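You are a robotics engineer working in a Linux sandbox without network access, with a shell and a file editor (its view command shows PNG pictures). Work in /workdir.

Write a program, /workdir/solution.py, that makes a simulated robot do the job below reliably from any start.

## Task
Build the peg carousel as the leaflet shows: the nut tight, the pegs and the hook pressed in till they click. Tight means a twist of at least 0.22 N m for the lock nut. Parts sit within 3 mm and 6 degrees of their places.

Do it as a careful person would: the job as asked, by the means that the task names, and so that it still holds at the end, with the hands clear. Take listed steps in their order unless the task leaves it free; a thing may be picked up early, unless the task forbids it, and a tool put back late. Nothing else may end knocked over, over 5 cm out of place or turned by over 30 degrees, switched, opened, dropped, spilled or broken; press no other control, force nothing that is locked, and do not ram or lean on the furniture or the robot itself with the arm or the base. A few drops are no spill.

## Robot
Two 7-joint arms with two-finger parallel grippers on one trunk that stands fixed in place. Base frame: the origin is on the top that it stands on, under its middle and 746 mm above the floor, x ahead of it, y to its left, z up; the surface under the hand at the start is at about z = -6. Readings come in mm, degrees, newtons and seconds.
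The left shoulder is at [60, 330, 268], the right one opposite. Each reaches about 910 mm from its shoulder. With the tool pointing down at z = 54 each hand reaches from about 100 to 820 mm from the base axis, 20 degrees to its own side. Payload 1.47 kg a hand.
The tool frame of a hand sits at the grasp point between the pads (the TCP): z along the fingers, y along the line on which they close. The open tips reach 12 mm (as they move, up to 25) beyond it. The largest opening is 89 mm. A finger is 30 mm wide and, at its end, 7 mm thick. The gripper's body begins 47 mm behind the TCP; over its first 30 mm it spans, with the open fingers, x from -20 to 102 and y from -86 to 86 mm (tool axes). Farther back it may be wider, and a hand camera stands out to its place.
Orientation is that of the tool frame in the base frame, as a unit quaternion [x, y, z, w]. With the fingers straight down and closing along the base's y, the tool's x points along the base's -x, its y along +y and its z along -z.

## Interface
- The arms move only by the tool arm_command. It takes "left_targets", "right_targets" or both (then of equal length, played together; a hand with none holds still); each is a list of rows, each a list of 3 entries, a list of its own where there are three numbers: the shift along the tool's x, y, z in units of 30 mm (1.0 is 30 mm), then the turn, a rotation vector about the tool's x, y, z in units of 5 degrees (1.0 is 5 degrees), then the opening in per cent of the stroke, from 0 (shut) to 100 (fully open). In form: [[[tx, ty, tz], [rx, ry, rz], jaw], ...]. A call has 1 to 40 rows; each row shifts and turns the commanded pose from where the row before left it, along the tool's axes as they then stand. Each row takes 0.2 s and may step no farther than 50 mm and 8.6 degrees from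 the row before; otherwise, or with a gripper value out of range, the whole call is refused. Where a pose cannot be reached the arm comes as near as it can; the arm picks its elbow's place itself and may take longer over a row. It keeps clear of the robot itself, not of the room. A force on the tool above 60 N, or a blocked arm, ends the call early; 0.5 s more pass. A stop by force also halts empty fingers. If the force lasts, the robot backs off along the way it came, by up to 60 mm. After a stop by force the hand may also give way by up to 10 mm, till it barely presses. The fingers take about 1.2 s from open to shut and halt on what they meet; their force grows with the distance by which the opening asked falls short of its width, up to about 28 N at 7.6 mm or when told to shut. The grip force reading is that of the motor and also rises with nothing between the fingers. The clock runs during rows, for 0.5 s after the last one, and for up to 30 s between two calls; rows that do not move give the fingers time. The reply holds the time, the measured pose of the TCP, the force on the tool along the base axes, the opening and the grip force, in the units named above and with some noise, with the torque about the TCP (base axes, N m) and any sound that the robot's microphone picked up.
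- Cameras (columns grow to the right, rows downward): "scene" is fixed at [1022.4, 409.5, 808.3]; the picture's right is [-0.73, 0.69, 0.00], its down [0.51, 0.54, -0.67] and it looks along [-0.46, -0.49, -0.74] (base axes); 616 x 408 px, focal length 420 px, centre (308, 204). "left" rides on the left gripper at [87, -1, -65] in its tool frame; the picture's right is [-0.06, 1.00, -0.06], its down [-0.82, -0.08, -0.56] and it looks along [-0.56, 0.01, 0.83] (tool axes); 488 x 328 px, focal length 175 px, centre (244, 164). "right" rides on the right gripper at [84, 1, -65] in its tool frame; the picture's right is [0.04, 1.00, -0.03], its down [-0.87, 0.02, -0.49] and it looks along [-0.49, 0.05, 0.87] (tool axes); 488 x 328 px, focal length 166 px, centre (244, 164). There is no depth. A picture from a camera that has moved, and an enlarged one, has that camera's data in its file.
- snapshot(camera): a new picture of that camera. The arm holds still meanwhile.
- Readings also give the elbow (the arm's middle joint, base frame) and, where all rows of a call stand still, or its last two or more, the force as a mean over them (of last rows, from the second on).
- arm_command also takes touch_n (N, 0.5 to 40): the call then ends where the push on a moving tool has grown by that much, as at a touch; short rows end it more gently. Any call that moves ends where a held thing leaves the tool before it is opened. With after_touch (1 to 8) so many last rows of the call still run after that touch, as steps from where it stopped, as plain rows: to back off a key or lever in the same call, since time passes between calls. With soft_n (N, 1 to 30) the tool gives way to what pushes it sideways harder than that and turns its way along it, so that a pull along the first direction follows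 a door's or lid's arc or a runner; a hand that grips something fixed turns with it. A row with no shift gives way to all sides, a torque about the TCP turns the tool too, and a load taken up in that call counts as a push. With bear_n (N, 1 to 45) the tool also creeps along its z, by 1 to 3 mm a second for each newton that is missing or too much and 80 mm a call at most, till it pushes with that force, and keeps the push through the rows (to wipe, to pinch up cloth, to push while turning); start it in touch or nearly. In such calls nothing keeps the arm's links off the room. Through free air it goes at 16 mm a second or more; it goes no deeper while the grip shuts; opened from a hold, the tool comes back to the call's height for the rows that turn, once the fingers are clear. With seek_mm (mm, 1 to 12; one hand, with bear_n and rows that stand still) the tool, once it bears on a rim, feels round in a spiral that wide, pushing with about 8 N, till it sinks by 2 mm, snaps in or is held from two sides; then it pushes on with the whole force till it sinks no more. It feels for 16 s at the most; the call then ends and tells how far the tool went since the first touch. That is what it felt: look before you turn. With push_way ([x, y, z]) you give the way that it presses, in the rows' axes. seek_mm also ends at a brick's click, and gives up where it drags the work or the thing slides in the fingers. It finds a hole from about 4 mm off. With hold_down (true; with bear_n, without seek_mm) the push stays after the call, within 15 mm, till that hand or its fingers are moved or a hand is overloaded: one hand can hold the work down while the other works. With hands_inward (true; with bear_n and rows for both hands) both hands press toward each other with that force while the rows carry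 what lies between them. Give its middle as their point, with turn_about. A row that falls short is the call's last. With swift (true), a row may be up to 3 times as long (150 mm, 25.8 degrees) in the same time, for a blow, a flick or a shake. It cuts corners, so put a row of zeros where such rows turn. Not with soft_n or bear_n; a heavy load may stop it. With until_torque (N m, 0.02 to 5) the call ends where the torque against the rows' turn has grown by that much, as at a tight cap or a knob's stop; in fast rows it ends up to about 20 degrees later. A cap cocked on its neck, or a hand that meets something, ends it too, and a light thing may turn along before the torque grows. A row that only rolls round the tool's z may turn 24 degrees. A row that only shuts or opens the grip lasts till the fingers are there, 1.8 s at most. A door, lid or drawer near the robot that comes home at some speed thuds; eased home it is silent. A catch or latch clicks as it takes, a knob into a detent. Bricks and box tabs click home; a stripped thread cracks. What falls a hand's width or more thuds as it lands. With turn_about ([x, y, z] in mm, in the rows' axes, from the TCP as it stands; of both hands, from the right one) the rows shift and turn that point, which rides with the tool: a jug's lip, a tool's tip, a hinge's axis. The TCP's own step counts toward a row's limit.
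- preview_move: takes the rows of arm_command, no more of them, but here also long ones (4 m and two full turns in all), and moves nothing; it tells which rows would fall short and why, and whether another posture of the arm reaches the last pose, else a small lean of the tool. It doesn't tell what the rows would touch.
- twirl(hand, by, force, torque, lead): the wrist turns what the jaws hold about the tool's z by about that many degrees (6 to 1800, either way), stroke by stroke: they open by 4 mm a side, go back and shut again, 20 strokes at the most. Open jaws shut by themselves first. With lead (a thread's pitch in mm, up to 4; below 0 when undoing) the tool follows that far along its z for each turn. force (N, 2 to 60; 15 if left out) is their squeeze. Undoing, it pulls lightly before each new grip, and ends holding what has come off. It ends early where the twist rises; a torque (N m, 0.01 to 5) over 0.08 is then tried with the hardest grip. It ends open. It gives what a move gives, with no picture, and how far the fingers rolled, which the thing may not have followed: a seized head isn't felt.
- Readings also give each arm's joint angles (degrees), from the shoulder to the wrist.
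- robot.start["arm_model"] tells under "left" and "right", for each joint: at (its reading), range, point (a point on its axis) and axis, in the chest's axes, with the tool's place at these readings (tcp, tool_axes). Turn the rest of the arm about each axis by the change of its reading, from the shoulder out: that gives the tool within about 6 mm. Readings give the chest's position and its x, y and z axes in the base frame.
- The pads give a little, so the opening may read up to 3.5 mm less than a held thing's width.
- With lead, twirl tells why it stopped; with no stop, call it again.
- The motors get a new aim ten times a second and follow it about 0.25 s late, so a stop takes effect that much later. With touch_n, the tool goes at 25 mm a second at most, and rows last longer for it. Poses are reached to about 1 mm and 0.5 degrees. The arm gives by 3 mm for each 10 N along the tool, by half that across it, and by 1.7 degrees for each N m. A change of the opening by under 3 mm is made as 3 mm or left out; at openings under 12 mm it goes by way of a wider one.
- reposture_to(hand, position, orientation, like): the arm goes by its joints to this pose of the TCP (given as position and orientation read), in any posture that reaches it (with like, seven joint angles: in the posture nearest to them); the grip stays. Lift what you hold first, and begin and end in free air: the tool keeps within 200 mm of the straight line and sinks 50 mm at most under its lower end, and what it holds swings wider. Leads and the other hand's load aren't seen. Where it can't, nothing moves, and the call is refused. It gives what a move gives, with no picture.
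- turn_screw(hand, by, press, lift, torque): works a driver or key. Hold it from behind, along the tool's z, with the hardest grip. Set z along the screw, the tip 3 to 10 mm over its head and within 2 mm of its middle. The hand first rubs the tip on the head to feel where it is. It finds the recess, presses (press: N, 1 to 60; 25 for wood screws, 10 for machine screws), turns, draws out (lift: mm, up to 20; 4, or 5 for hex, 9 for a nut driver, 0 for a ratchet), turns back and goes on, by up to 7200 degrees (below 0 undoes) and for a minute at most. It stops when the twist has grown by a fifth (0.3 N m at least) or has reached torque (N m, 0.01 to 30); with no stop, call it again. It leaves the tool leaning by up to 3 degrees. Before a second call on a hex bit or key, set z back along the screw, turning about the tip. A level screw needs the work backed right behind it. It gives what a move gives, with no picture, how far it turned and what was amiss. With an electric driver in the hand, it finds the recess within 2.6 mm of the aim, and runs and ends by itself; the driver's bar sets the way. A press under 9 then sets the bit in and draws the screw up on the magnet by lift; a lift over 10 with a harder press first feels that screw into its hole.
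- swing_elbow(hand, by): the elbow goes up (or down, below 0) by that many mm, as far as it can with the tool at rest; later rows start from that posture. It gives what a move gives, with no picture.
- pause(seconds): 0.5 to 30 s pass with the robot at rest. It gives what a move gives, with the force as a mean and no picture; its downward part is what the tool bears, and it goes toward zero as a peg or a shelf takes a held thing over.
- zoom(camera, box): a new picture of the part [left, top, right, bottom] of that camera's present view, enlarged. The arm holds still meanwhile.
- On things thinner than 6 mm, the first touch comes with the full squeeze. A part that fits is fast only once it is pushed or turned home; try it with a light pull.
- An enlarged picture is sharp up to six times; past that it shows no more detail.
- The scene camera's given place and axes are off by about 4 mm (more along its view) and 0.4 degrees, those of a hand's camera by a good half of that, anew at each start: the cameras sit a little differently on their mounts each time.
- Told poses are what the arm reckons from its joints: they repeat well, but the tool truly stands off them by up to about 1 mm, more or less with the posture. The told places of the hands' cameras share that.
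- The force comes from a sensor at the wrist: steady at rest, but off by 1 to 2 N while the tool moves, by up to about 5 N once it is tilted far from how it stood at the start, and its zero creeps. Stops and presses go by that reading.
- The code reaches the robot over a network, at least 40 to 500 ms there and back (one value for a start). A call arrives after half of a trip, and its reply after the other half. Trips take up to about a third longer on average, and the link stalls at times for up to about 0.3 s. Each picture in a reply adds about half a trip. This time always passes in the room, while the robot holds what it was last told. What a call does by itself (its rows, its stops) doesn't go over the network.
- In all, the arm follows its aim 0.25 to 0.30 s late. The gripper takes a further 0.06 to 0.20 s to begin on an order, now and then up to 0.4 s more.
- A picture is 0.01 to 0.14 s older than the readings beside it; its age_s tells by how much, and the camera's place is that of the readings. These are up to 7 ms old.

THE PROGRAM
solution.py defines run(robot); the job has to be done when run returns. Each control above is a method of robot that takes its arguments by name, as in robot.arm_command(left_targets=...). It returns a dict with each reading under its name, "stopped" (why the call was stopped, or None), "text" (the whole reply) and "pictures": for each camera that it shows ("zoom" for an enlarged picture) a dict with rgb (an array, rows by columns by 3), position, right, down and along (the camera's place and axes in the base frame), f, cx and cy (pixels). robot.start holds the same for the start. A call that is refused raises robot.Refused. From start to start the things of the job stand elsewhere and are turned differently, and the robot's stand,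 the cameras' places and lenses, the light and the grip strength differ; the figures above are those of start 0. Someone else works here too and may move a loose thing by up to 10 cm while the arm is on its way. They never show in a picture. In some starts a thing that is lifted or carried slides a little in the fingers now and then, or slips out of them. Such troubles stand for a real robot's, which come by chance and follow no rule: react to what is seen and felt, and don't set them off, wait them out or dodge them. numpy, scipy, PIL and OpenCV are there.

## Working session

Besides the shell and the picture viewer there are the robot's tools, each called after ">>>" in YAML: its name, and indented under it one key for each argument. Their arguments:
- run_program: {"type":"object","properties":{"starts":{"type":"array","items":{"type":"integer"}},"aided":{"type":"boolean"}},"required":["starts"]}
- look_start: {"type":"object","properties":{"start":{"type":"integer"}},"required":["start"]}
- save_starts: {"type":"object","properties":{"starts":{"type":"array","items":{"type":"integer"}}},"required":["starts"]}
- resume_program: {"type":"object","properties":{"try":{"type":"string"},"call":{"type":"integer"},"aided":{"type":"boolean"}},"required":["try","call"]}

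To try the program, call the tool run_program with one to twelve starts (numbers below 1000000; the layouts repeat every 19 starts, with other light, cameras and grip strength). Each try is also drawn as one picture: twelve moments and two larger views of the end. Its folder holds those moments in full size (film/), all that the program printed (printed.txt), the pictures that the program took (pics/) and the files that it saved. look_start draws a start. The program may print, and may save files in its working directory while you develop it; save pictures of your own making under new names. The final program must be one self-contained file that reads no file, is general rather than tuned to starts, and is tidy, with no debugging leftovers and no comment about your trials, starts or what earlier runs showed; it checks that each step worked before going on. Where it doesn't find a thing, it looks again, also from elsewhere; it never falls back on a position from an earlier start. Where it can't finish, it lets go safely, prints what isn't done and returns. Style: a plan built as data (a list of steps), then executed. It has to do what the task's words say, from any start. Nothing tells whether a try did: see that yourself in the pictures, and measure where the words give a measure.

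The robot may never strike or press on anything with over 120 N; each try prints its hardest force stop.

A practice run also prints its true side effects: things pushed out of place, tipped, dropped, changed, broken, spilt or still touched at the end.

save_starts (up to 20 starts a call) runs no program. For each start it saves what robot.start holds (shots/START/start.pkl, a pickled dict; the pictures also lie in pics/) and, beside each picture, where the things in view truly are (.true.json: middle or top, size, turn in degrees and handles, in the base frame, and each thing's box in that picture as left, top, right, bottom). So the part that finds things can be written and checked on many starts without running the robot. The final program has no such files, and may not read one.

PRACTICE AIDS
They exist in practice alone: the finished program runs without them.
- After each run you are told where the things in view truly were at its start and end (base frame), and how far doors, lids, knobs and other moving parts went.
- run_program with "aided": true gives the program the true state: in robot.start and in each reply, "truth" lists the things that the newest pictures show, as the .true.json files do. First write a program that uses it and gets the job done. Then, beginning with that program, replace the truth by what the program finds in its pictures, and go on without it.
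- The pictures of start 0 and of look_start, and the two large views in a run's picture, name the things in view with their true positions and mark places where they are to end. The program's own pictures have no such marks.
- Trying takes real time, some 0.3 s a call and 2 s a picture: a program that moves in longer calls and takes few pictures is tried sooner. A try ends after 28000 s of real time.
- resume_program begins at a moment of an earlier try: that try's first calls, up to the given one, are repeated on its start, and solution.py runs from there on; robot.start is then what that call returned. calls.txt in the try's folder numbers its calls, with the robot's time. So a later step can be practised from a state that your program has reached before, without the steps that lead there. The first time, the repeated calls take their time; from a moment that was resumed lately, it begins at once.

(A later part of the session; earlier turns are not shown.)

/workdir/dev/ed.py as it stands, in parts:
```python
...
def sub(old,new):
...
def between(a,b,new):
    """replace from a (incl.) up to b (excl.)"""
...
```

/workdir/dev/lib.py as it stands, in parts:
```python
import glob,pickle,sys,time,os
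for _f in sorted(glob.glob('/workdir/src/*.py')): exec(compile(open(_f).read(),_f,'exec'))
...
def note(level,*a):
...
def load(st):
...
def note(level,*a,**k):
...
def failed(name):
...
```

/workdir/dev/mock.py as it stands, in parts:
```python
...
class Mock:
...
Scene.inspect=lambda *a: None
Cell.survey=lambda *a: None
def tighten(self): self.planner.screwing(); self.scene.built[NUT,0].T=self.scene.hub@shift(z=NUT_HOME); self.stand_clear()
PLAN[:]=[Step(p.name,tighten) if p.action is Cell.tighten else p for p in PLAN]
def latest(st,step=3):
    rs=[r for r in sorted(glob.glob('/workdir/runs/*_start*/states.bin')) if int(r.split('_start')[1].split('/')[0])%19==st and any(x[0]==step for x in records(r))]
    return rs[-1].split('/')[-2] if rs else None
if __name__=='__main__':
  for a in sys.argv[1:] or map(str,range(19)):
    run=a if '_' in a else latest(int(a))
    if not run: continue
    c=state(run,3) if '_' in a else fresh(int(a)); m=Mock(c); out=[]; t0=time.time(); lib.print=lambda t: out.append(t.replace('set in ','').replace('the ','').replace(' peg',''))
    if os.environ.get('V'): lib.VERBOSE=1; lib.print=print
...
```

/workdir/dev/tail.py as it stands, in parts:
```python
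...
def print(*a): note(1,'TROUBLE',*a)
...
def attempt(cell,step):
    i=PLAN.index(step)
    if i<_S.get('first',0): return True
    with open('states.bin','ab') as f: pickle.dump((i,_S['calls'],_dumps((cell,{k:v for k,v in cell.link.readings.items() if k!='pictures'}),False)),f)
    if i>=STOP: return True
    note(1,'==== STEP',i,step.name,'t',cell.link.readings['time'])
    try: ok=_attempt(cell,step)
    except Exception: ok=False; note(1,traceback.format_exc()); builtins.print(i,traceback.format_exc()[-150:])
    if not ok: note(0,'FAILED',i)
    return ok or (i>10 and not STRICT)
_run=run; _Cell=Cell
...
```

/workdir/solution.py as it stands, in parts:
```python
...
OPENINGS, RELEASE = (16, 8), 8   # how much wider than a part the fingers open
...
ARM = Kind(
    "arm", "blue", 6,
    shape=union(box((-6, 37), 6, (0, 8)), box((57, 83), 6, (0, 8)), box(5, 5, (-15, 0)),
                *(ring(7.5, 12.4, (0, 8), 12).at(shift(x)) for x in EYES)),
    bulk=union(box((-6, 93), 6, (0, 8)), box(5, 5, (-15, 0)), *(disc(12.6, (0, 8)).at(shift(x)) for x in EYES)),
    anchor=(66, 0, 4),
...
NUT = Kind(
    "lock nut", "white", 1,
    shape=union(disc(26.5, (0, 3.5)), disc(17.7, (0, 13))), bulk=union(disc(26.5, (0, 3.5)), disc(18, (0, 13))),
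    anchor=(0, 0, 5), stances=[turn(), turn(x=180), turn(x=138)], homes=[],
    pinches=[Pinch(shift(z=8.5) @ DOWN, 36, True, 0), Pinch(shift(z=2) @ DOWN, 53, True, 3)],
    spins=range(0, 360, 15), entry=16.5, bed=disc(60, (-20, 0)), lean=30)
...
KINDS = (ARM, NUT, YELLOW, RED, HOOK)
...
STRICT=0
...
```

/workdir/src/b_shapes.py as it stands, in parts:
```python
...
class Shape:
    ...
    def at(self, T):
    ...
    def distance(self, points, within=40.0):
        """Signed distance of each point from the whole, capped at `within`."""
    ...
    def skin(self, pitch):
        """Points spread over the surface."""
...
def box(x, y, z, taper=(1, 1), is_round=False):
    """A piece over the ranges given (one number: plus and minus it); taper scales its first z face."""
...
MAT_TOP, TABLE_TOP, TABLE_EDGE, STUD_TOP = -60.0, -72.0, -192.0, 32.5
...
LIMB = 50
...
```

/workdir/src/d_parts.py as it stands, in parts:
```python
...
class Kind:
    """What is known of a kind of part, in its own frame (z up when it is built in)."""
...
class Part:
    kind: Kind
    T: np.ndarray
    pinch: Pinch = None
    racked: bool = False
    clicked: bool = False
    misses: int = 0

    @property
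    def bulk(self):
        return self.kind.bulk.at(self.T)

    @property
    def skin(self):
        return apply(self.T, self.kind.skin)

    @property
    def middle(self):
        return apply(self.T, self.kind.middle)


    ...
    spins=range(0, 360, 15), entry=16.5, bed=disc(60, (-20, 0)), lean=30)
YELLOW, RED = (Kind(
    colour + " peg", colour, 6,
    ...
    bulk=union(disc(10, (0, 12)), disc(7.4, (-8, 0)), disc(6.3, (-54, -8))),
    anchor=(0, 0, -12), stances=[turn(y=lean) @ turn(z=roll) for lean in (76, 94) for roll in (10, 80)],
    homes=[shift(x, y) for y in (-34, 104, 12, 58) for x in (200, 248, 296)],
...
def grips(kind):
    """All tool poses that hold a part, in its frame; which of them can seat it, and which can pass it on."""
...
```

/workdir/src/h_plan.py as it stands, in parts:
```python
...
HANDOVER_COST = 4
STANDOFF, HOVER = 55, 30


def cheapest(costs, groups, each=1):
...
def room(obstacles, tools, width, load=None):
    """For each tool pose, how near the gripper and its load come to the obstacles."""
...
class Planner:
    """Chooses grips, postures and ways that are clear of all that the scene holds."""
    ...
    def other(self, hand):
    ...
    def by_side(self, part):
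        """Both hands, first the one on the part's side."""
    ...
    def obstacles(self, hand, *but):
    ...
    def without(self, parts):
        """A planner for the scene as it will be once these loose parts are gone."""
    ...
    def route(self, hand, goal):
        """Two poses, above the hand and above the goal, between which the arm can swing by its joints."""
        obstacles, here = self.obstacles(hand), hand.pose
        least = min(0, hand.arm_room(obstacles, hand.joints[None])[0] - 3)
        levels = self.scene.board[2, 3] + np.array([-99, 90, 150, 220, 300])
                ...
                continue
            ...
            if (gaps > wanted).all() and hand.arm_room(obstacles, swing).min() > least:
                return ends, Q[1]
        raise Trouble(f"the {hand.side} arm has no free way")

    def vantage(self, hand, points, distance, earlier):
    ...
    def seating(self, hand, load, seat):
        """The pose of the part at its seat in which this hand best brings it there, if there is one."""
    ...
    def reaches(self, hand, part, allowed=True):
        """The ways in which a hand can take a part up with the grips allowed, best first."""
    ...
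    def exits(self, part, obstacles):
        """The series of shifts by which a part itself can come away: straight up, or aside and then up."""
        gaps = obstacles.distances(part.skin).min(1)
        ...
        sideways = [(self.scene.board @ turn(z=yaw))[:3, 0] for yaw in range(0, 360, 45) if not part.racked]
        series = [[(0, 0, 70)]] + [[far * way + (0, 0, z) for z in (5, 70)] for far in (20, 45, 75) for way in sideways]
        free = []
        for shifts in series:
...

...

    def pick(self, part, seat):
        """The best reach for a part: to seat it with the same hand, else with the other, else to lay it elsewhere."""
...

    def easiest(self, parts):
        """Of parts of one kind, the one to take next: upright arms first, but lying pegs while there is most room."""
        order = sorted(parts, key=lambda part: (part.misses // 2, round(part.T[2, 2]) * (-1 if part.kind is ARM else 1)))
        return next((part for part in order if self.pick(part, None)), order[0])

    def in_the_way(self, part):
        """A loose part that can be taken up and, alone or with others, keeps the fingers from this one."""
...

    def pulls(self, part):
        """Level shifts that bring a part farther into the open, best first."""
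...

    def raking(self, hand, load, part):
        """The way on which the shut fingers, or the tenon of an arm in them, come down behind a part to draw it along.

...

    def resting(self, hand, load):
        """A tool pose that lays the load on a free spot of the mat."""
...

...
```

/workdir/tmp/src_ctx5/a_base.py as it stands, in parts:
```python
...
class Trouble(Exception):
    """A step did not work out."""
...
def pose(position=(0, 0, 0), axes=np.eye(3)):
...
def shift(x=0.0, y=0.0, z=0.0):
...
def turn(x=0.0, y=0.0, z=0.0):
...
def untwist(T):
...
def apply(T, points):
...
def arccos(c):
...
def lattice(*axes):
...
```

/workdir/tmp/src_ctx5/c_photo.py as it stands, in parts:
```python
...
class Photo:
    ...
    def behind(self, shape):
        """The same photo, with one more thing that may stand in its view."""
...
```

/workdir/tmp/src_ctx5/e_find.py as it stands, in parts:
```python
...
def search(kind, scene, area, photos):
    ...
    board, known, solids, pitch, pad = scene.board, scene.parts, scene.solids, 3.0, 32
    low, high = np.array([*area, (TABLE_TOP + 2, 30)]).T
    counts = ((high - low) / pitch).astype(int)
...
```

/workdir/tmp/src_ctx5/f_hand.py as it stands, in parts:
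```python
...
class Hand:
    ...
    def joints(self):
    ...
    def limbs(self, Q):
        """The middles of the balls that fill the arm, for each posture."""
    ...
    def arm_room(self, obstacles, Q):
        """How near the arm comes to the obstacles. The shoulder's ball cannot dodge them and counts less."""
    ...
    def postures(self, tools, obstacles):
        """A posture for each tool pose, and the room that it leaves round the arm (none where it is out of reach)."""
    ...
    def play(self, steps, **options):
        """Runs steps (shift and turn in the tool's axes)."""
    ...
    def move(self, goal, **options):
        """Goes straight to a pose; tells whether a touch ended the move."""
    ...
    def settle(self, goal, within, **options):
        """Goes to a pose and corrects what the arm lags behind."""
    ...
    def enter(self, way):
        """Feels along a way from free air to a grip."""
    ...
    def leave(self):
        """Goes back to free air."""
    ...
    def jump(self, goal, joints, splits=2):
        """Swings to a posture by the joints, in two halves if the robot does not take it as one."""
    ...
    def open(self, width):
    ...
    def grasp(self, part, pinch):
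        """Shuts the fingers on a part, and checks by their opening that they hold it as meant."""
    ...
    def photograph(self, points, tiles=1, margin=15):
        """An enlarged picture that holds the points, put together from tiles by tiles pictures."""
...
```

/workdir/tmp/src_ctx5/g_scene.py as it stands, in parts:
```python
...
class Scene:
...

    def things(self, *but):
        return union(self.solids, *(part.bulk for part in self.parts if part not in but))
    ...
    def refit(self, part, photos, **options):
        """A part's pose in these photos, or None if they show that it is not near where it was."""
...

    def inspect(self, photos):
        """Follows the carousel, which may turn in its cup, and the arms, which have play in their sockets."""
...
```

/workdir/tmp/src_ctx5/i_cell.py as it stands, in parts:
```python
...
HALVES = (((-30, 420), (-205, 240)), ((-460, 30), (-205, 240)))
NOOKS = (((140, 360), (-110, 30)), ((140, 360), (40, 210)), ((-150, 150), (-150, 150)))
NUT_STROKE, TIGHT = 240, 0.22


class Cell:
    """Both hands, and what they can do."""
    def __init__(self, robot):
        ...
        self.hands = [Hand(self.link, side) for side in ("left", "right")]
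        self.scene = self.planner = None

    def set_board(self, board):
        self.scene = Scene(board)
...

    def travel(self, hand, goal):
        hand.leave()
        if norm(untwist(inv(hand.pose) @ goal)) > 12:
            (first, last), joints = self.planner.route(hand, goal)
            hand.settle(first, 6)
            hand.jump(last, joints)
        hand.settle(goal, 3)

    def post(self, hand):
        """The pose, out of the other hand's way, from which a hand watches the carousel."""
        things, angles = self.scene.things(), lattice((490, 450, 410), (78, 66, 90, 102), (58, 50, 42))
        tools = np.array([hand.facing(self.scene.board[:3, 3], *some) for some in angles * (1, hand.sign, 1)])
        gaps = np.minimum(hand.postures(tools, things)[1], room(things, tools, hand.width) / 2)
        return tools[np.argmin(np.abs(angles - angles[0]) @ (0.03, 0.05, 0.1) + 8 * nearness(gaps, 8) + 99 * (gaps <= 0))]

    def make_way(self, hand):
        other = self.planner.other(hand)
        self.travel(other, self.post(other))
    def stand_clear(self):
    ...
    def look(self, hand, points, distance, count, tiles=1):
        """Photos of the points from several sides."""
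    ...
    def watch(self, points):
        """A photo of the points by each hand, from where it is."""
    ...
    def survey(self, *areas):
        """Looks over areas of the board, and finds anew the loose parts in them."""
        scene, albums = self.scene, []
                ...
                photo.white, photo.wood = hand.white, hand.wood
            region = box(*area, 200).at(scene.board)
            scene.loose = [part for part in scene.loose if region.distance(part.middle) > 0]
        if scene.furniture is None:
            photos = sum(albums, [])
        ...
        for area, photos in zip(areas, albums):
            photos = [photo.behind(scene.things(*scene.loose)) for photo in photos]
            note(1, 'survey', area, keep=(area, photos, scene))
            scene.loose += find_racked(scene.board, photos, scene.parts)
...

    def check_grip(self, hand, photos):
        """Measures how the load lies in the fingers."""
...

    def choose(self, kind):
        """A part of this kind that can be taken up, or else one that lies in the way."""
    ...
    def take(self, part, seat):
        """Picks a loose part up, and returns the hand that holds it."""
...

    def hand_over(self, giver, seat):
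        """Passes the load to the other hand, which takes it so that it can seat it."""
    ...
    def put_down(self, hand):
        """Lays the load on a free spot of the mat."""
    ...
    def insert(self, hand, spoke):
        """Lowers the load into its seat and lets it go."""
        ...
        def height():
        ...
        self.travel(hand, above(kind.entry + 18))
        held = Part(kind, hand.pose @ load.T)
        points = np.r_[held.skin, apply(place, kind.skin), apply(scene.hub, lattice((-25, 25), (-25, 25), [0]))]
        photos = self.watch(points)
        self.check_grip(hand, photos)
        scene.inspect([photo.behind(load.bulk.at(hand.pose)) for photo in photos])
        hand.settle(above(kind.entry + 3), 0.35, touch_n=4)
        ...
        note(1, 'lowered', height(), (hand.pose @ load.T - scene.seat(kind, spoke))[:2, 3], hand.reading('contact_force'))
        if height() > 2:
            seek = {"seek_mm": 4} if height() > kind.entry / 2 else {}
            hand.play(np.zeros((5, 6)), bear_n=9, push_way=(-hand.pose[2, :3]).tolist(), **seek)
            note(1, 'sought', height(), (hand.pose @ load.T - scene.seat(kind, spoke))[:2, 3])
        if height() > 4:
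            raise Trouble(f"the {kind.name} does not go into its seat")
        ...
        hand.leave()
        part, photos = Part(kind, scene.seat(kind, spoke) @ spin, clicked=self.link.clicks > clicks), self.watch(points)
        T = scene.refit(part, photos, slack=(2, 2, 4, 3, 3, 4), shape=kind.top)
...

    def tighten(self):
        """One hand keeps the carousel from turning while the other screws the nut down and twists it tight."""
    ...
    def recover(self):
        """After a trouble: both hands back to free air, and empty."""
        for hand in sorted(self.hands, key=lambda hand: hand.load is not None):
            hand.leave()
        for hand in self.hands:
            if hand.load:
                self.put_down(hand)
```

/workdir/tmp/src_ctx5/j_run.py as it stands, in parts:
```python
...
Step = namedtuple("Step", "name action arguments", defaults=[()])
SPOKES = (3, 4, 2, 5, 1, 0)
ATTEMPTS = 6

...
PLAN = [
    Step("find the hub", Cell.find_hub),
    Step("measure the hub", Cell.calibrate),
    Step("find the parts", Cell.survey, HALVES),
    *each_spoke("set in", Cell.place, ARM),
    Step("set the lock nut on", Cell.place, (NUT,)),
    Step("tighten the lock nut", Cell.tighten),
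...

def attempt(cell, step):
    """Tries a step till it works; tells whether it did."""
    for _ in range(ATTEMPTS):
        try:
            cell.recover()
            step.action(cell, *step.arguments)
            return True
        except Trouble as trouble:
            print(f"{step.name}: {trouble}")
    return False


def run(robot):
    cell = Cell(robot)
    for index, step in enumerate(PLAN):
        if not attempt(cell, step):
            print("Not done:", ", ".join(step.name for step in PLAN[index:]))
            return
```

View /workdir/tmp/a.png

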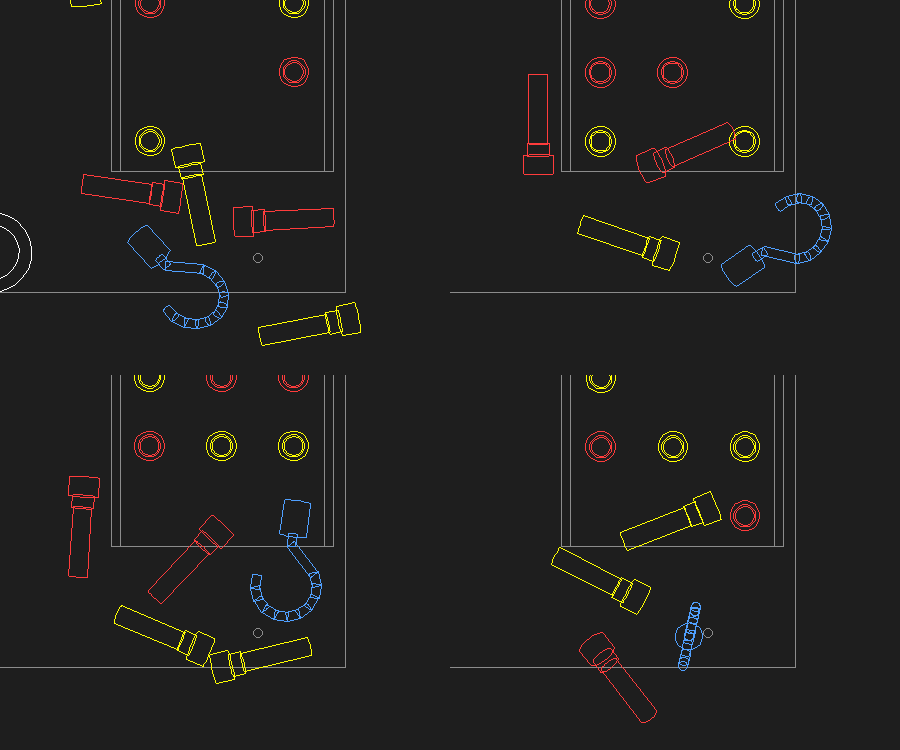

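```bash
cd /workdir && export OMP_NUM_THREADS=1 OPENBLAS_NUM_THREADS=1 && python - <<'E'
import sys; sys.path.insert(0,'dev')
from ed import *
sub('''straight up, or aside and then up."""''','''straight up, or first a little up and aside."""''')
sub('''        series = [[(0, 0, 70)]] + [[far * way + (0, 0, z) for z in (5, 70)] for far in (20, 45, 75) for way in sideways]
''','''        series = [[(0, 0, 70)]] + [[(0, 0, z), far * way + (0, 0, z), far * way + (0, 0, 70)]
                                   for far, way, z in product((20, 45, 75), sideways, (4, 23))]
''')
sub('''    def pick(self, part, seat):''','''    def pick(self, part, seat=None):''')
sub('''if self.pick(part, None)), order[0])''','''if self.pick(part)), order[0])''')
between('''    def in_the_way(self, part):''','''    def pulls(self, part):''','''    def in_the_way(self, part, means):
        """Of the fewest near neighbours without which the means would get at a part, one that can be taken up."""
        gaps = {other: other.bulk.distance(part.skin, 110).min() + 40 * other.racked for other in self.scene.loose}
        near = sorted((other for other in gaps if gaps[other] < 110 and other is not part), key=gaps.get)[:7]
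        groups = (near[:count] for count in range(1, len(near) + 1))
        group = next(some for some in groups if means(self.without(some), part)) if near and means(self.without(near), part) else []
        return next((other for other in reversed(group) if self.pick(other)), None)

''')
sub('''    def raking(self, hand, load, part):''','''    def stroke(self, hand, load, part):''')
sub('''    def resting(self, hand, load):''','''    def raking(self, part):
        """A hand and its stroke to rake a part out; and, if fingers will not do, its reach for an arm to rake with."""
        for hand in self.by_side(part):
            way = self.stroke(hand, None, part)
            if way is not None:
                return hand, way, None
        if RAKE in self.scene.built and (NUT, 0) not in self.scene.built:
            hand = self.by_side(part)[0]
            for reach in islice(self.reaches(hand, self.scene.built[RAKE], grips(ARM).pinches == 1), 0, 12, 3):
                way = self.stroke(hand, reach.load, part)
                if way is not None:
                    return hand, way, reach
        return None

    def resting(self, hand, load):''')
sub('''STANDOFF, HOVER = 55, 30
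''','''STANDOFF, HOVER = 55, 30
RAKE = (ARM, 0)   # the seat of the arm that is borrowed to rake with
''')
sub('''stances=[turn(y=lean) @ turn(z=roll) for lean in (76, 94) for roll in (10, 80)],''','''stances=[turn(y=lean) @ turn(z=roll) for lean, roll in PEG_STANCES],''')
sub('''YELLOW, RED = (Kind(''','''PEG_STANCES = ((76, 10), (76, 80), (94, 10), (94, 80), (45, 45), (0, 0))
YELLOW, RED = (Kind(''')
sub('''(TABLE_TOP + 2, 30)]).T''','''(TABLE_TOP + 2, 50)]).T''')
# ---- cell
sub('''        self.scene = self.planner = None
''','''        self.scene = self.planner = None
        self.expected = sum(kind.count for kind in KINDS)
''')
between('''    def travel(self, hand, goal):''','''    def post(self, hand):''','''    def travel(self, hand, goal):
        """Takes a hand to a pose in free air, by way of its post if there is no other."""
        hand.leave()
        if norm(untwist(inv(hand.pose) @ goal)) > 12 and not self.swing(hand, goal):
            if not (self.swing(hand, self.post(hand)) and self.swing(hand, goal)):
                raise Trouble(f"the {hand.side} arm has no free way")
        hand.settle(goal, 3)

    def swing(self, hand, goal):
        """Swings an arm to near a pose; tells whether there was a way."""
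        route = self.planner.route(hand, goal)
        if route:
            hand.settle(route[0], 6)
            hand.jump(*route[1:])
        return bool(route)

''')
sub('''between which the arm can swing by its joints."""''','''between which the arm can swing; and its last posture."""''')
sub('''                return ends, Q[1]
        raise Trouble(f"the {hand.side} arm has no free way")
''','''                return *ends, Q[1]
        return None
''')
sub('''        """Looks over areas of the board, and finds anew the loose parts in them."""''','''        """Looks over areas of the board, checks the loose parts known there and finds the others."""''')
sub('''            region = box(*area, 200).at(scene.board)
            scene.loose = [part for part in scene.loose if region.distance(part.middle) > 0]
        if scene.furniture''','''        if scene.furniture''')
sub('''            photos = [photo.behind(scene.things(*scene.loose)) for photo in photos]
            note(1, 'survey\'''','''            region = box(*area, 200).at(scene.board)
            for part in [part for part in scene.loose if region.distance(part.middle) < 0]:
                scene.confirm(part, photos)
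            photos = [photo.behind(scene.things(*scene.loose)) for photo in photos]
            note(1, 'survey\'''')
sub('''    def check_grip(self, hand, photos):''','''    def survey_round(self, part):
        x, y, _ = apply(inv(self.scene.board), part.middle)
        self.survey(((x - 140, x + 140), np.clip((y - 140, y + 140), *HALVES[0][1])))

    def take_stock(self, kind):
        """Searches on as long as a part has gone missing or none of this kind is at hand."""
        scene = self.scene
        for area in NOOKS + HALVES:
            if len(scene.parts) < self.expected or not any(part.kind is kind for part in scene.loose):
                self.survey(area)
        self.expected = len(scene.parts)

    def follow(self, part, photos, **options):
        """Updates a loose part's pose and tells how it has changed."""
        before = part.T
        if not self.scene.confirm(part, photos, **options):
            self.survey_round(part)
            raise Trouble(f"the {part.kind.name} is no longer where it was seen")
        return part.T @ inv(before)

    def examine(self, part):
        """Takes a close look at a part that lies about."""
        if not part.racked:
            self.follow(part, self.look(self.planner.by_side(part)[0], part.skin[::4], 210, 2))

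    def check_seat(self, part, spoke):
        """Tells whether a part sits in its seat, and if so counts it as built in."""
        scene, kind = self.scene, part.kind
        photos = self.watch(np.r_[part.skin, scene.hub_corners])
        T = scene.refit(part, photos, slack=(2, 2, 4, 3, 3, 4), shape=kind.top)
        if T is None or abs(T[2, 3] - part.T[2, 3]) > 4:
            return False
        scene.built[kind, spoke] = part
        scene.inspect(photos)
        return True

    def check_grip(self, hand, photos):''')
sub('''    def inspect(self, photos):''','''    def confirm(self, part, photos, **options):
        """Tells whether a loose part is near where it was, and follows it; if it is not, it is struck off."""
        if part.racked:
            options = {"slack": (2, 2, 0.05, 0.05, 0.05, 3), "pivot": pose(part.middle), "shape": part.kind.top}
        T = self.refit(part, photos, **options)
        if T is None or (part.racked and norm(apply(T, part.kind.middle) - part.middle) > 5):
            self.loose.remove(part)
            return False
        part.T = T
        return True

    def inspect(self, photos):''')
sub('''    def things(self, *but):''','''    @property
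    def hub_corners(self):
        return apply(self.hub, lattice((-25, 25), (-25, 25), [0]))

    def things(self, *but):''')
between('''    def choose(self, kind):''','''    def hand_over(self, giver, seat):''','''    def take(self, part, reach):
        """Picks a loose part up, and returns the hand that holds it."""
        hand, middle = reach.hand, part.middle
        note(1, 'take', part.kind.name, apply(inv(self.scene.board), middle), hand.side, 'cost', reach.cost, 'w', reach.load.pinch.width, reach.opening, 'tilt', arccos(-reach.way[-1][2, 2]), len(reach.way), len(reach.exit), truth=part)
        part.misses += 1
        self.make_way(hand)
        self.travel(hand, reach.way[0])
        hand.open(reach.opening)
        change = self.follow(part, [hand.photograph(part.skin)], slack=(4, 4, 0.05, 0.05, 0.05, 6), pivot=pose(middle))
        if norm(part.middle - middle) > 5:
            raise Trouble(f"the {part.kind.name} has been moved")
        hand.enter(change @ reach.way)
        hand.grasp(part, reach.load.pinch)
        self.scene.loose.remove(part)
        hand.exit = list(change @ reach.exit)
        hand.leave()
        return hand

    def fetch(self, part, seat=None):
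        """Looks at a part and picks it up; if it lies badly, frees it instead."""
        self.examine(part)
        reach = self.planner.pick(part, seat)
        if reach is None or (part.misses > 2 and not part.racked):
            part.misses = 0 if reach else part.misses + 1
            self.free(part)
        return self.take(part, reach)

    def free(self, part):
        """Does one thing toward getting at a part: lays a neighbour aside, or rakes the part into the open."""
        planner, name = self.planner, part.kind.name
        neighbour = planner.in_the_way(part, Planner.pick)
        raking = None if neighbour else planner.raking(part)
        if raking:
            self.rake(part, *raking)
            raise Trouble(f"the {name} had to be raked out first")
        neighbour = neighbour or planner.in_the_way(part, Planner.raking)
        if neighbour is None:
            raise Trouble(f"the fingers cannot get at the {name}")
        self.examine(neighbour)
        reach = planner.pick(neighbour)
        if reach:
            self.put_down(self.take(neighbour, reach))
        raise Trouble(f"a {neighbour.kind.name} lay in the way of the {name}")

    def rake(self, part, hand, way, reach):
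        """Draws a part along with the shut fingers, or with an arm borrowed from the hub."""
        note(1, 'rake', part.kind.name, hand.side, bool(reach), (inv(self.scene.board) @ way)[2:, :3, 3])
        if reach:
            arm = Part(ARM, self.scene.built.pop(RAKE).T, racked=True)
            self.scene.loose.append(arm)
            self.take(arm, reach)
            self.check_grip(hand, self.watch(apply(hand.pose, hand.load.skin)))
            way = way @ reach.load.T @ inv(hand.load.T)
        self.make_way(hand)
        self.travel(hand, way[0])
        if not reach:
            hand.open(0)
        hand.enter(way[:4])
        hand.move(way[4], touch_n=6)
        hand.exit[0] = way[1] @ inv(way[4]) @ hand.pose
        hand.leave()
        if reach:
            self.put_down(hand)
        self.survey_round(part)

''')
between('''        held = Part(kind, hand.pose @ load.T)
''','''        self.check_grip(hand, photos)
        scene.inspect([photo''','''        photos = self.watch(np.r_[apply(hand.pose, load.skin), apply(place, kind.skin), scene.hub_corners])
''')
between('''        part, photos = Part(kind, scene.seat(kind, spoke) @ spin''','''    def tighten(self):''','''        if not self.check_seat(Part(kind, scene.seat(kind, spoke) @ spin, clicked=self.link.clicks > clicks), spoke):
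            raise Trouble(f"the {kind.name} does not sit in its seat")

    # ------------------------------------------------------------ the steps of the job

    def place(self, kind, spoke=0):
        """Fetches a part and sets it into its seat, unless it is there already."""
        scene = self.scene
        if len(scene.parts) < self.expected and (kind, spoke) not in scene.built:
            self.stand_clear()
            self.check_seat(Part(kind, scene.seat(kind, spoke)), spoke)
        if (kind, spoke) in scene.built:
            return
        self.take_stock(kind)
        wanted, seat = [part for part in scene.loose if part.kind is kind], scene.seat(kind, spoke)
        if not wanted:
            raise Trouble(f"no {kind.name} is to be seen")
        hand = self.fetch(self.planner.easiest(wanted), seat)
        if self.planner.seating(hand, hand.load, seat) is None:
            hand = self.hand_over(hand, seat)
        self.insert(hand, spoke)

    def uncover(self):
        """Frees the parts that lie too far under the rack for the fingers, while an arm can still serve as a rake."""
        scene = self.scene
        self.place(*RAKE)
        for part in scene.loose:
            if not part.racked and scene.jig.distance(part.skin + (0, 0, 48)).min() < 0:
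                self.examine(part)
                if not self.planner.without(scene.loose).pick(part):
                    self.free(part)

''')
sub('''NOOKS = (((140, 360), (-110, 30)), ((140, 360), (40, 210)), ((-150, 150), (-150, 150)))''','''NOOKS = (((-140, 140), (-140, 140)), ((140, 360), (-110, 30)), ((140, 360), (40, 210)))''')
sub('''    Step("set the lock nut on"''','''    Step("free what lies under the rack", Cell.uncover),
    Step("set the lock nut on"''')
sub('''ATTEMPTS = 6''','''ATTEMPTS = 12''')
sub('''(i>10 and not STRICT)''','''(i>11 and not STRICT)''')
E
for x in "017_start9 153" "017_start13 237" "017_start4 399" "017_start2 756"; do set -- $x; echo "== $x"; awk -v n=$2 '$2>=n-9 && $2<=n' runs/$1/log.txt | grep -v "refit arm 0.[789]" | sed 's/ J \[[^]]*\]//' | cut -c1-190; done
```

```text
== 017_start9 153
 238  144       arm_co r 2 {'touch_n': 14} [393.0 -105.0 114.8] F [0.20 -0.20 -0.50] Tz 0.00 w 12.00 J   
 239  145       arm_co r 1  [392.7 -105.7 153.8] F [0.50 -0.10 -0.10] Tz 0.00 w 12.00 J   
 243  146       repost r 0  [532.4 30.5 154.1] F [0.10 -0.10 -0.50] Tz 0.00 w 12.00  
 246  147       arm_co r 1  [531.7 30.2 124.5] F [0.10 -0.20 -0.40] Tz 0.00 w 12.00 J   
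 248  149     hub 0.84 121 [0.06 0.02 -0.00 -0.00 0.00 -0.32]
 252  150       arm_co r 1 {'touch_n': 4} [532.5 30.2 107.0] F [0.20 0.00 -0.30] Tz 0.00 w 12.00 J   
 253  151       arm_co r 1 {'touch_n': 4} [532.3 30.1 108.1] F [0.20 -0.20 -0.30] Tz 0.00 w 12.00 J   
 257  152       arm_co r 1 {'touch_n': 4} [532.3 29.9 97.3] F [-0.10 -0.50 -0.10] Tz -0.01 w 12.00 J  stopped in row 1 (right hand): the force on the tool changed by as much as was asked; th
 257  152   lowered 7.28 [0.18 -0.13] [-0.10 -0.50 -0.10]
 264  153       arm_co r 5 {'bear_n': 9} [532.5 30.0 95.2] F [-4.00 -3.50 9.30] Tz -0.13 w 12.00 J   
 264  153   sought 5.24 [0.25 0.01]
 264  153   TROUBLE set in arm 4: the arm does not go into its seat
== 017_start13 237
 575  228       repost l 0  [459.6 119.1 155.6] F [0.60 0.00 0.20] Tz 0.02 w 11.90  {'stops so far': 1}
 576  229       arm_co l 1  [458.5 119.2 123.7] F [0.10 0.40 0.00] Tz 0.01 w 11.90 J   {'stops so far': 1}
 578  231     hub 0.60 100 [-0.31 0.09 -0.00 0.00 0.00 -0.80]
 578  231     refit arm 1.00 137 [0.03 0.23 -0.00 -0.00 0.00 0.86] #49
 580  232       arm_co l 1 {'touch_n': 4} [460.9 116.0 107.5] F [0.70 0.00 0.10] Tz 0.01 w 11.90 J   {'stops so far': 1}
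 583  233       arm_co l 1 {'touch_n': 4} [460.9 116.1 107.3] F [0.40 -0.30 0.00] Tz 0.03 w 11.90 J   {'stops so far': 1}
 586  234       arm_co l 1 {'touch_n': 4} [459.7 116.5 107.0] F [0.20 0.10 -0.20] Tz 0.02 w 11.90 J   {'stops so far': 1}
 587  235       arm_co l 1 {'touch_n': 4} [460.7 115.8 108.1] F [0.50 0.00 -0.10] Tz 0.02 w 11.90 J   {'stops so far': 1}
 592  236       arm_co l 1 {'touch_n': 4} [459.7 116.0 94.1] F [0.20 -0.30 0.20] Tz 0.02 w 11.90 J  stopped in row 1 (left hand): the force on the tool changed by as much as was asked; the c
 592  236   lowered 4.62 [-0.51 -0.22] [0.20 -0.30 0.20]
 597  237       arm_co l 5 {'bear_n': 9} [461.9 115.3 93.9] F [-0.90 1.10 9.10] Tz -0.03 w 11.90 J   {'stops so far': 1}
 597  237   sought 4.50 [1.77 -1.05]
 597  237   TROUBLE set in arm 6: the arm does not go into its seat
== 017_start4 399
1109  390       arm_co l 2  [510.1 -212.6 84.0] F [1.80 -1.20 -1.50] Tz -0.22 w 8.00 J   
1111  391       arm_co r 1  [556.0 -353.4 320.4] F [-0.10 -0.10 -0.10] Tz -0.02 w 34.80 J   
1112  392       repost r 0  [537.0 -298.7 147.4] F [-0.50 0.00 -0.60] Tz -0.04 w 34.80  
1113  394     refit yellow peg 0.81 279 [1.79 0.28 -1.23 -0.54 0.71 -1.10] #90
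1114  395       arm_co r 1  [536.8 -300.2 146.6] F [-0.20 -0.20 -0.10] Tz -0.03 w 34.80 J   
1117  396       arm_co r 2 {'touch_n': 5} [520.0 -265.9 105.4] F [-0.10 0.00 -0.20] Tz -0.01 w 34.80 J   
1119  397       arm_co r 1  [519.9 -265.9 105.4] F [-0.70 0.10 0.10] Tz 0.00 w 19.60 J   
1120  398       arm_co l 1  [510.7 -212.6 83.2] F [1.90 -1.30 -1.20] Tz -0.22 w 24.00 J   
1124  399       arm_co l 2 {'touch_n': 14} [527.0 -179.1 123.5] F [1.90 -1.30 -1.40] Tz -0.23 w 24.00 J   
1124  399   TROUBLE set in yellow peg 1: the yellow peg cannot be seated as it is held
== 017_start2 756
1775  747       arm_co l 2  [590.3 71.9 199.8] F [0.60 1.00 0.20] Tz 0.06 w 0.00 J   
1776  748       arm_co l 2  [590.3 71.9 199.8] F [0.40 1.00 0.20] Tz 0.05 w 0.00 J   
1777  749       arm_co l 2  [590.3 71.9 199.8] F [0.50 1.00 0.20] Tz 0.05 w 0.00 J   
1781  752       arm_co r 1 {'touch_n': 5} [459.8 205.4 117.2] F [0.10 0.20 0.20] Tz 0.00 w 0.00 J   
1782  753       arm_co r 1 {'touch_n': 5} [459.9 205.2 117.1] F [0.40 0.20 0.00] Tz 0.00 w 0.00 J   
1784  754       arm_co r 1 {'touch_n': 3} [460.9 206.2 115.1] F [0.60 -0.30 1.10] Tz 0.01 w 0.00 J  stopped in row 1 (right hand): the force on the tool changed by as much as was asked; the 
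1788  755       arm_co r 3 {'bear_n': 14} [459.9 205.7 114.8] F [0.30 0.40 11.3] Tz 0.00 w 0.00 J   
1797  756       arm_co l 3 {'touch_n': 5} [591.3 73.3 204.7] F [0.60 1.00 -0.30] Tz 0.05 w 0.00 J  stopped in row 1 (left hand): the arm was blocked (upper arm on something outside); the com
1797  756   TROUBLE press in red peg 2: the left hand met something on its way
```

```bash
cd /workdir && export OMP_NUM_THREADS=1 OPENBLAS_NUM_THREADS=1 && python - <<'E'
import sys; sys.path.insert(0,'dev')
from ed import *
between('''        groups = (near[:count] for count in range(1, len(near) + 1))''','''        return next((other for other in reversed(group)''','''        if not means(self.without(near), part):
            return None
        group = next((near[:count] for count in range(len(near)) if means(self.without(near[:count]), part)), near)
''')
sub('''        self.place(*RAKE)
''','''        self.place(*RAKE)
        self.take_stock(NUT)
''')
between('''        if height() > 2:
            seek =''','''        if height() > 4:''','''        down = (-hand.pose[2, :3]).tolist()
        if height() > 2:
            hand.play(np.zeros((5, 6)), bear_n=9, push_way=down, **({"seek_mm": 4} if height() > 0.6 * kind.entry else {}))
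            note(1, 'sought', height(), (hand.pose @ load.T - scene.seat(kind, spoke))[:2, 3])
        if 2 < height() < kind.entry - 4:
            hand.play(WIGGLE, bear_n=14, push_way=down)
            note(1, 'wiggled', height(), (hand.pose @ load.T - scene.seat(kind, spoke))[:2, 3])
''')
sub('''NUT_STROKE, TIGHT = 240, 0.22
''','''NUT_STROKE, TIGHT = 240, 0.22
WIGGLE = [angle * np.eye(6)[axis] for axis in (4, 3, 5, 4) for angle in (2, 0, -2, -2, 0, 2)]
''')
sub('''        for hand in sorted(self.hands, key=lambda hand: hand.load is not None):
            hand.leave()
''','''        for hand in sorted(self.hands, key=lambda hand: hand.load is not None):
            if hand.load is None and hand.jaw == 0 and hand.width > 2:
                hand.open(hand.width + OPENINGS[0])
            hand.leave()
''')
between('''def attempt(cell, step):
    """Tries''',None,'''def attempt(cell, step):
    """Tries a step till it works; tells whether it did. A measurement with too little in view counts as a trouble."""
    for _ in range(ATTEMPTS):
        try:
            cell.recover()
            step.action(cell, *step.arguments)
            return True
        except (Trouble, ValueError, cv2.error) as trouble:
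            note(1, '' if isinstance(trouble, Trouble) else 'EXC ' + traceback.format_exc())
            print(f"{step.name}: {trouble}")
    return False


def run(robot):
    cell = Cell(robot)
    for index, step in enumerate(PLAN):
        if not attempt(cell, step):
            if cell.scene:
                attempt(cell, PLAN[-1])
            print("Not done:", ", ".join(step.name for step in PLAN[index:]))
            return
    print("The carousel is built.")
''')
E
sed -i 's/^import glob,pickle,sys,time,os/import glob,pickle,sys,time,os,traceback/' dev/lib.py
python - <<'E'
s=open('dev/mock.py').read()
s=s.replace("Cell.survey=lambda *a: None\n","""Cell.survey=lambda *a: None
_r=Cell.rake
def rake(self,part,hand,way,reach):
    _p=Cell.put_down; Cell.put_down=lambda *a: None
    try: _r(self,part,hand,way,reach)
    finally: Cell.put_down=_p
    d=(way[4]-way[3])[:3,3]; part.T=pose(d*(1-5/norm(d)))@part.T
Cell.rake=rake
""")
s=s.replace("m=Mock(c);","m=Mock(c); c.expected=20\n    if a=='6': q=max((q for q in c.scene.loose if q.kind is RED and not q.racked),key=lambda q:q.middle[1]); q.T=c.scene.board@shift(242,-42,-50)@turn(z=202)@turn(y=87)\n   ")
open('dev/mock.py','w').write(s)
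E
timeout 570 python dev/mock.py 1 6 3 7 9 10 > tmp/m1.txt 2>&1 & timeout 570 python dev/mock.py 17 16 11 15 14 13 > tmp/m2.txt 2>&1; wait; cat tmp/m1.txt tmp/m2.txt
```

```text
015_start1 53s 531 arm 6: arm has to be taken anew | yellow 2: yellow has to be taken anew | yellow 6: a red lay in way of yellow
015_start6 113s 169 free what lies under rack: red had to be raked out first | yellow 1: left arm has no free way | FAIL [[200.0, -34.0, -21.0], [296.0, -34.0, -21.0], [248.0, 104.0, -21.0], [296.0, 104.0, -21.0], [296.0, 58.0, -21.0], [218.0, -100.0, -52.0]] | yellow 2: left arm has no free way | FAIL [[200.0, -34.0, -21.0], [296.0, -34.0, -21.0], [248.0, 104.0, -21.0], [296.0, 104.0, -21.0], [296.0, 58.0, -21.0]] | yellow 3: left arm has no free way
017_start3 52s 469 red 1: red has to be taken anew | red 6: a hook lay in way of red
017_start7 45s 448 red 6: a hook lay in way of red | red 6: red has to be taken anew
017_start9 43s 489 yellow 3: yellow has to be taken anew
017_start10 47s 455 yellow 6: a hook lay in way of yellow | yellow 6: yellow has to be taken anew | red 2: red has to be taken anew
015_start17 172s 531 free what lies under rack: a yellow lay in way of yellow | free what lies under rack: yellow had to be raked out first
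017_start16 40s 461 
015_start11 56s 474 arm 1: arm has to be taken anew | free what lies under rack: yellow had to be raked out first | yellow 2: yellow has to be taken anew | red 1: red has to be taken anew
017_start15 37s 437 
015_start14 46s 475 yellow 2: yellow has to be taken anew | red 2: red has to be taken anew
017_start13 39s 446 
```

```bash
cd /workdir && export OMP_NUM_THREADS=1 OPENBLAS_NUM_THREADS=1 && cat > tmp/r1.py <<'E'
import sys; sys.path.insert(0,'/workdir/dev')
from lib import *
c=failed(sys.argv[1]); B=c.scene.board
for h in c.hands:
    o=c.planner.obstacles(h)
    print(h.side,apply(inv(B),h.pose[:3,3]),(inv(B)@h.pose)[:3,2],np.degrees(h.joints),h.load and h.load.kind.name,h.width,len(h.exit),'room',room(o,h.pose,h.width,h.load),h.arm_room(o,h.joints[None]),h.postures(h.pose,o)[1], o.distance(h.limbs(h.joints[None]),99)-LIMB,h.walls.distance(h.limbs(h.joints[None]),200).min()-LIMB)
    p=c.post(h); print('  post',apply(inv(B),p[:3,3]),room(o,p,h.width),h.postures(p,o)[1],bool(c.planner.route(h,p)))
    if h.load:
        g=shift(z=60)@c.planner.resting(h,h.load); print('  rest',apply(inv(B),g[:3,3]),(inv(B)@g)[:3,2],np.degrees(h.postures(g,o)[0]),h.postures(g,o)[1],room(o,g,h.width,h.load),bool(c.planner.route(h,g)))
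E
python tmp/r1.py 6_13
```

```text
left [212.9  -91.34  85.01] [-0.96  0.02 -0.27] [-1.61 54.85  7.75 70.76 64.31 87.86 14.45] None 24 0 room [20.] [12.] [12.] [[49. 49. 49. 49. 49. 49. 49. 49. 49. 49. 49. 49. 49. 49. 49. 49. 49.]] 67.72867939895661
  post [305.81  14.29 264.04] [20.] [12.] False
right [140.48 -51.85 111.62] [-0.06 -0.61 -0.79] [ 43.99  23.39  -3.91 103.25 -48.11  44.01  15.72] yellow peg 20 0 room [20.] [12.] [12.] [[49. 49. 49. 49. 49. 49. 49. 49. 49. 49. 49. 49. 49. 49. 49. 49. 49.]] 150.0
  post [-269.63 -142.41  257.68] [20.] [12.] True
  rest [-149.7  -134.12   50.21] [ 0.41  0.71 -0.57] [[-11.82  64.59   3.5   44.83  28.56 116.03 -47.44]] [12.] [20.] True
```

```bash
cd /workdir && export OMP_NUM_THREADS=1 OPENBLAS_NUM_THREADS=1 && python - <<'E'
import sys; sys.path.insert(0,'dev')
from ed import *
between('''    def make_way(self, hand):''','''    # ------------------------------------------------------------ looking''','''    def retire(self, hand):
        """Takes a hand to its post. If it has no way there, the other goes first, or else it feels its way a little."""
        other, post = self.planner.other(hand), self.post(hand)
        hand.leave()
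        if not (self.swing(hand, post) or self.swing(other, self.post(other)) and self.swing(hand, post)):
            toward = (post - hand.pose)[:3, 3]
            hand.move(pose(60 * toward / max(norm(toward), 60)) @ hand.pose, touch_n=5)
        self.travel(hand, post)

    def make_way(self, hand):
        self.retire(self.planner.other(hand))

    def stand_clear(self):
        for hand in self.hands:
            hand.leave()
        for hand in sorted(self.hands, key=lambda hand: -hand.sign * hand.pose[1, 3]):
            self.retire(hand)

''')
between('''        if norm(untwist(inv(hand.pose) @ goal)) > 12 and not''','''    def post(self, hand):''','''        if not (self.swing(hand, goal) or self.swing(hand, self.post(hand)) and self.swing(hand, goal)):
            raise Trouble(f"the {hand.side} arm has no free way")

    def swing(self, hand, goal):
        """Swings an arm to a pose; tells whether there was a way."""
        if norm(untwist(inv(hand.pose) @ goal)) > 12:
            route = self.planner.route(hand, goal)
            if route is None:
                return False
            hand.settle(route[0], 6)
            hand.jump(*route[1:])
        hand.settle(goal, 3)
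        return True

''')
E
timeout 570 python dev/mock.py 6 0 2 > tmp/m1.txt 2>&1 & timeout 570 python dev/mock.py 4 5 8 > tmp/m2.txt 2>&1; wait; cat tmp/m1.txt tmp/m2.txt; cat dev/build.py; python dev/build.py; python -m pyflakes solution.py 2>&1 | head
```

```text
015_start6 67s 494 free what lies under rack: red had to be raked out first | red 1: red has to be taken anew
015_start0 39s 465 arm 4: arm has to be taken anew | yellow 2: yellow has to be taken anew
017_start4 54s 465 yellow 1: yellow has to be taken anew | red 2: red has to be taken anew
017_start5 48s 479 arm 6: arm has to be taken anew | yellow 6: a hook lay in way of yellow
017_start8 36s 454 yellow 2: yellow has to be taken anew
"""build.py [final] [stop=N] [resume=RUN:STEP] [extra=FILE]"""
import sys,glob,re,pickle,base64
A=dict(a.split('=') if '=' in a else (a,1) for a in sys.argv[1:])
s=''.join(open(f).read() for f in sorted(glob.glob('/workdir/src/*.py')))
def records(f):
    with open(f,'rb') as h:
        while True:
            try: yield pickle.load(h)
            except EOFError: return
if 'final' in A: s=re.sub(r'\n *note\(.*','',s)
else:
    res=None
    if 'resume' in A:
        r,k=A['resume'].split(':'); rec=[x for x in records(glob.glob('/workdir/runs/%s/states.bin'%r)[0]) if x[0]==int(k)][-1]
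        res=base64.b64encode(pickle.dumps(rec)); print('resume',r,'call',rec[1])
    s+='\nSTRICT=%s'%A.get('strict',0)+'\nSTOP=%s\nRESUME=%r\n'%(A.get('stop',999),res)+open('/workdir/dev/tail.py').read()
    if 'extra' in A: s+=open(A['extra']).read()
compile(s,'solution.py','exec'); open('/workdir/solution.py','w').write(s); print(len(s.splitlines()),'lines')
2094 lines
python3.13: No module named pyflakes
```

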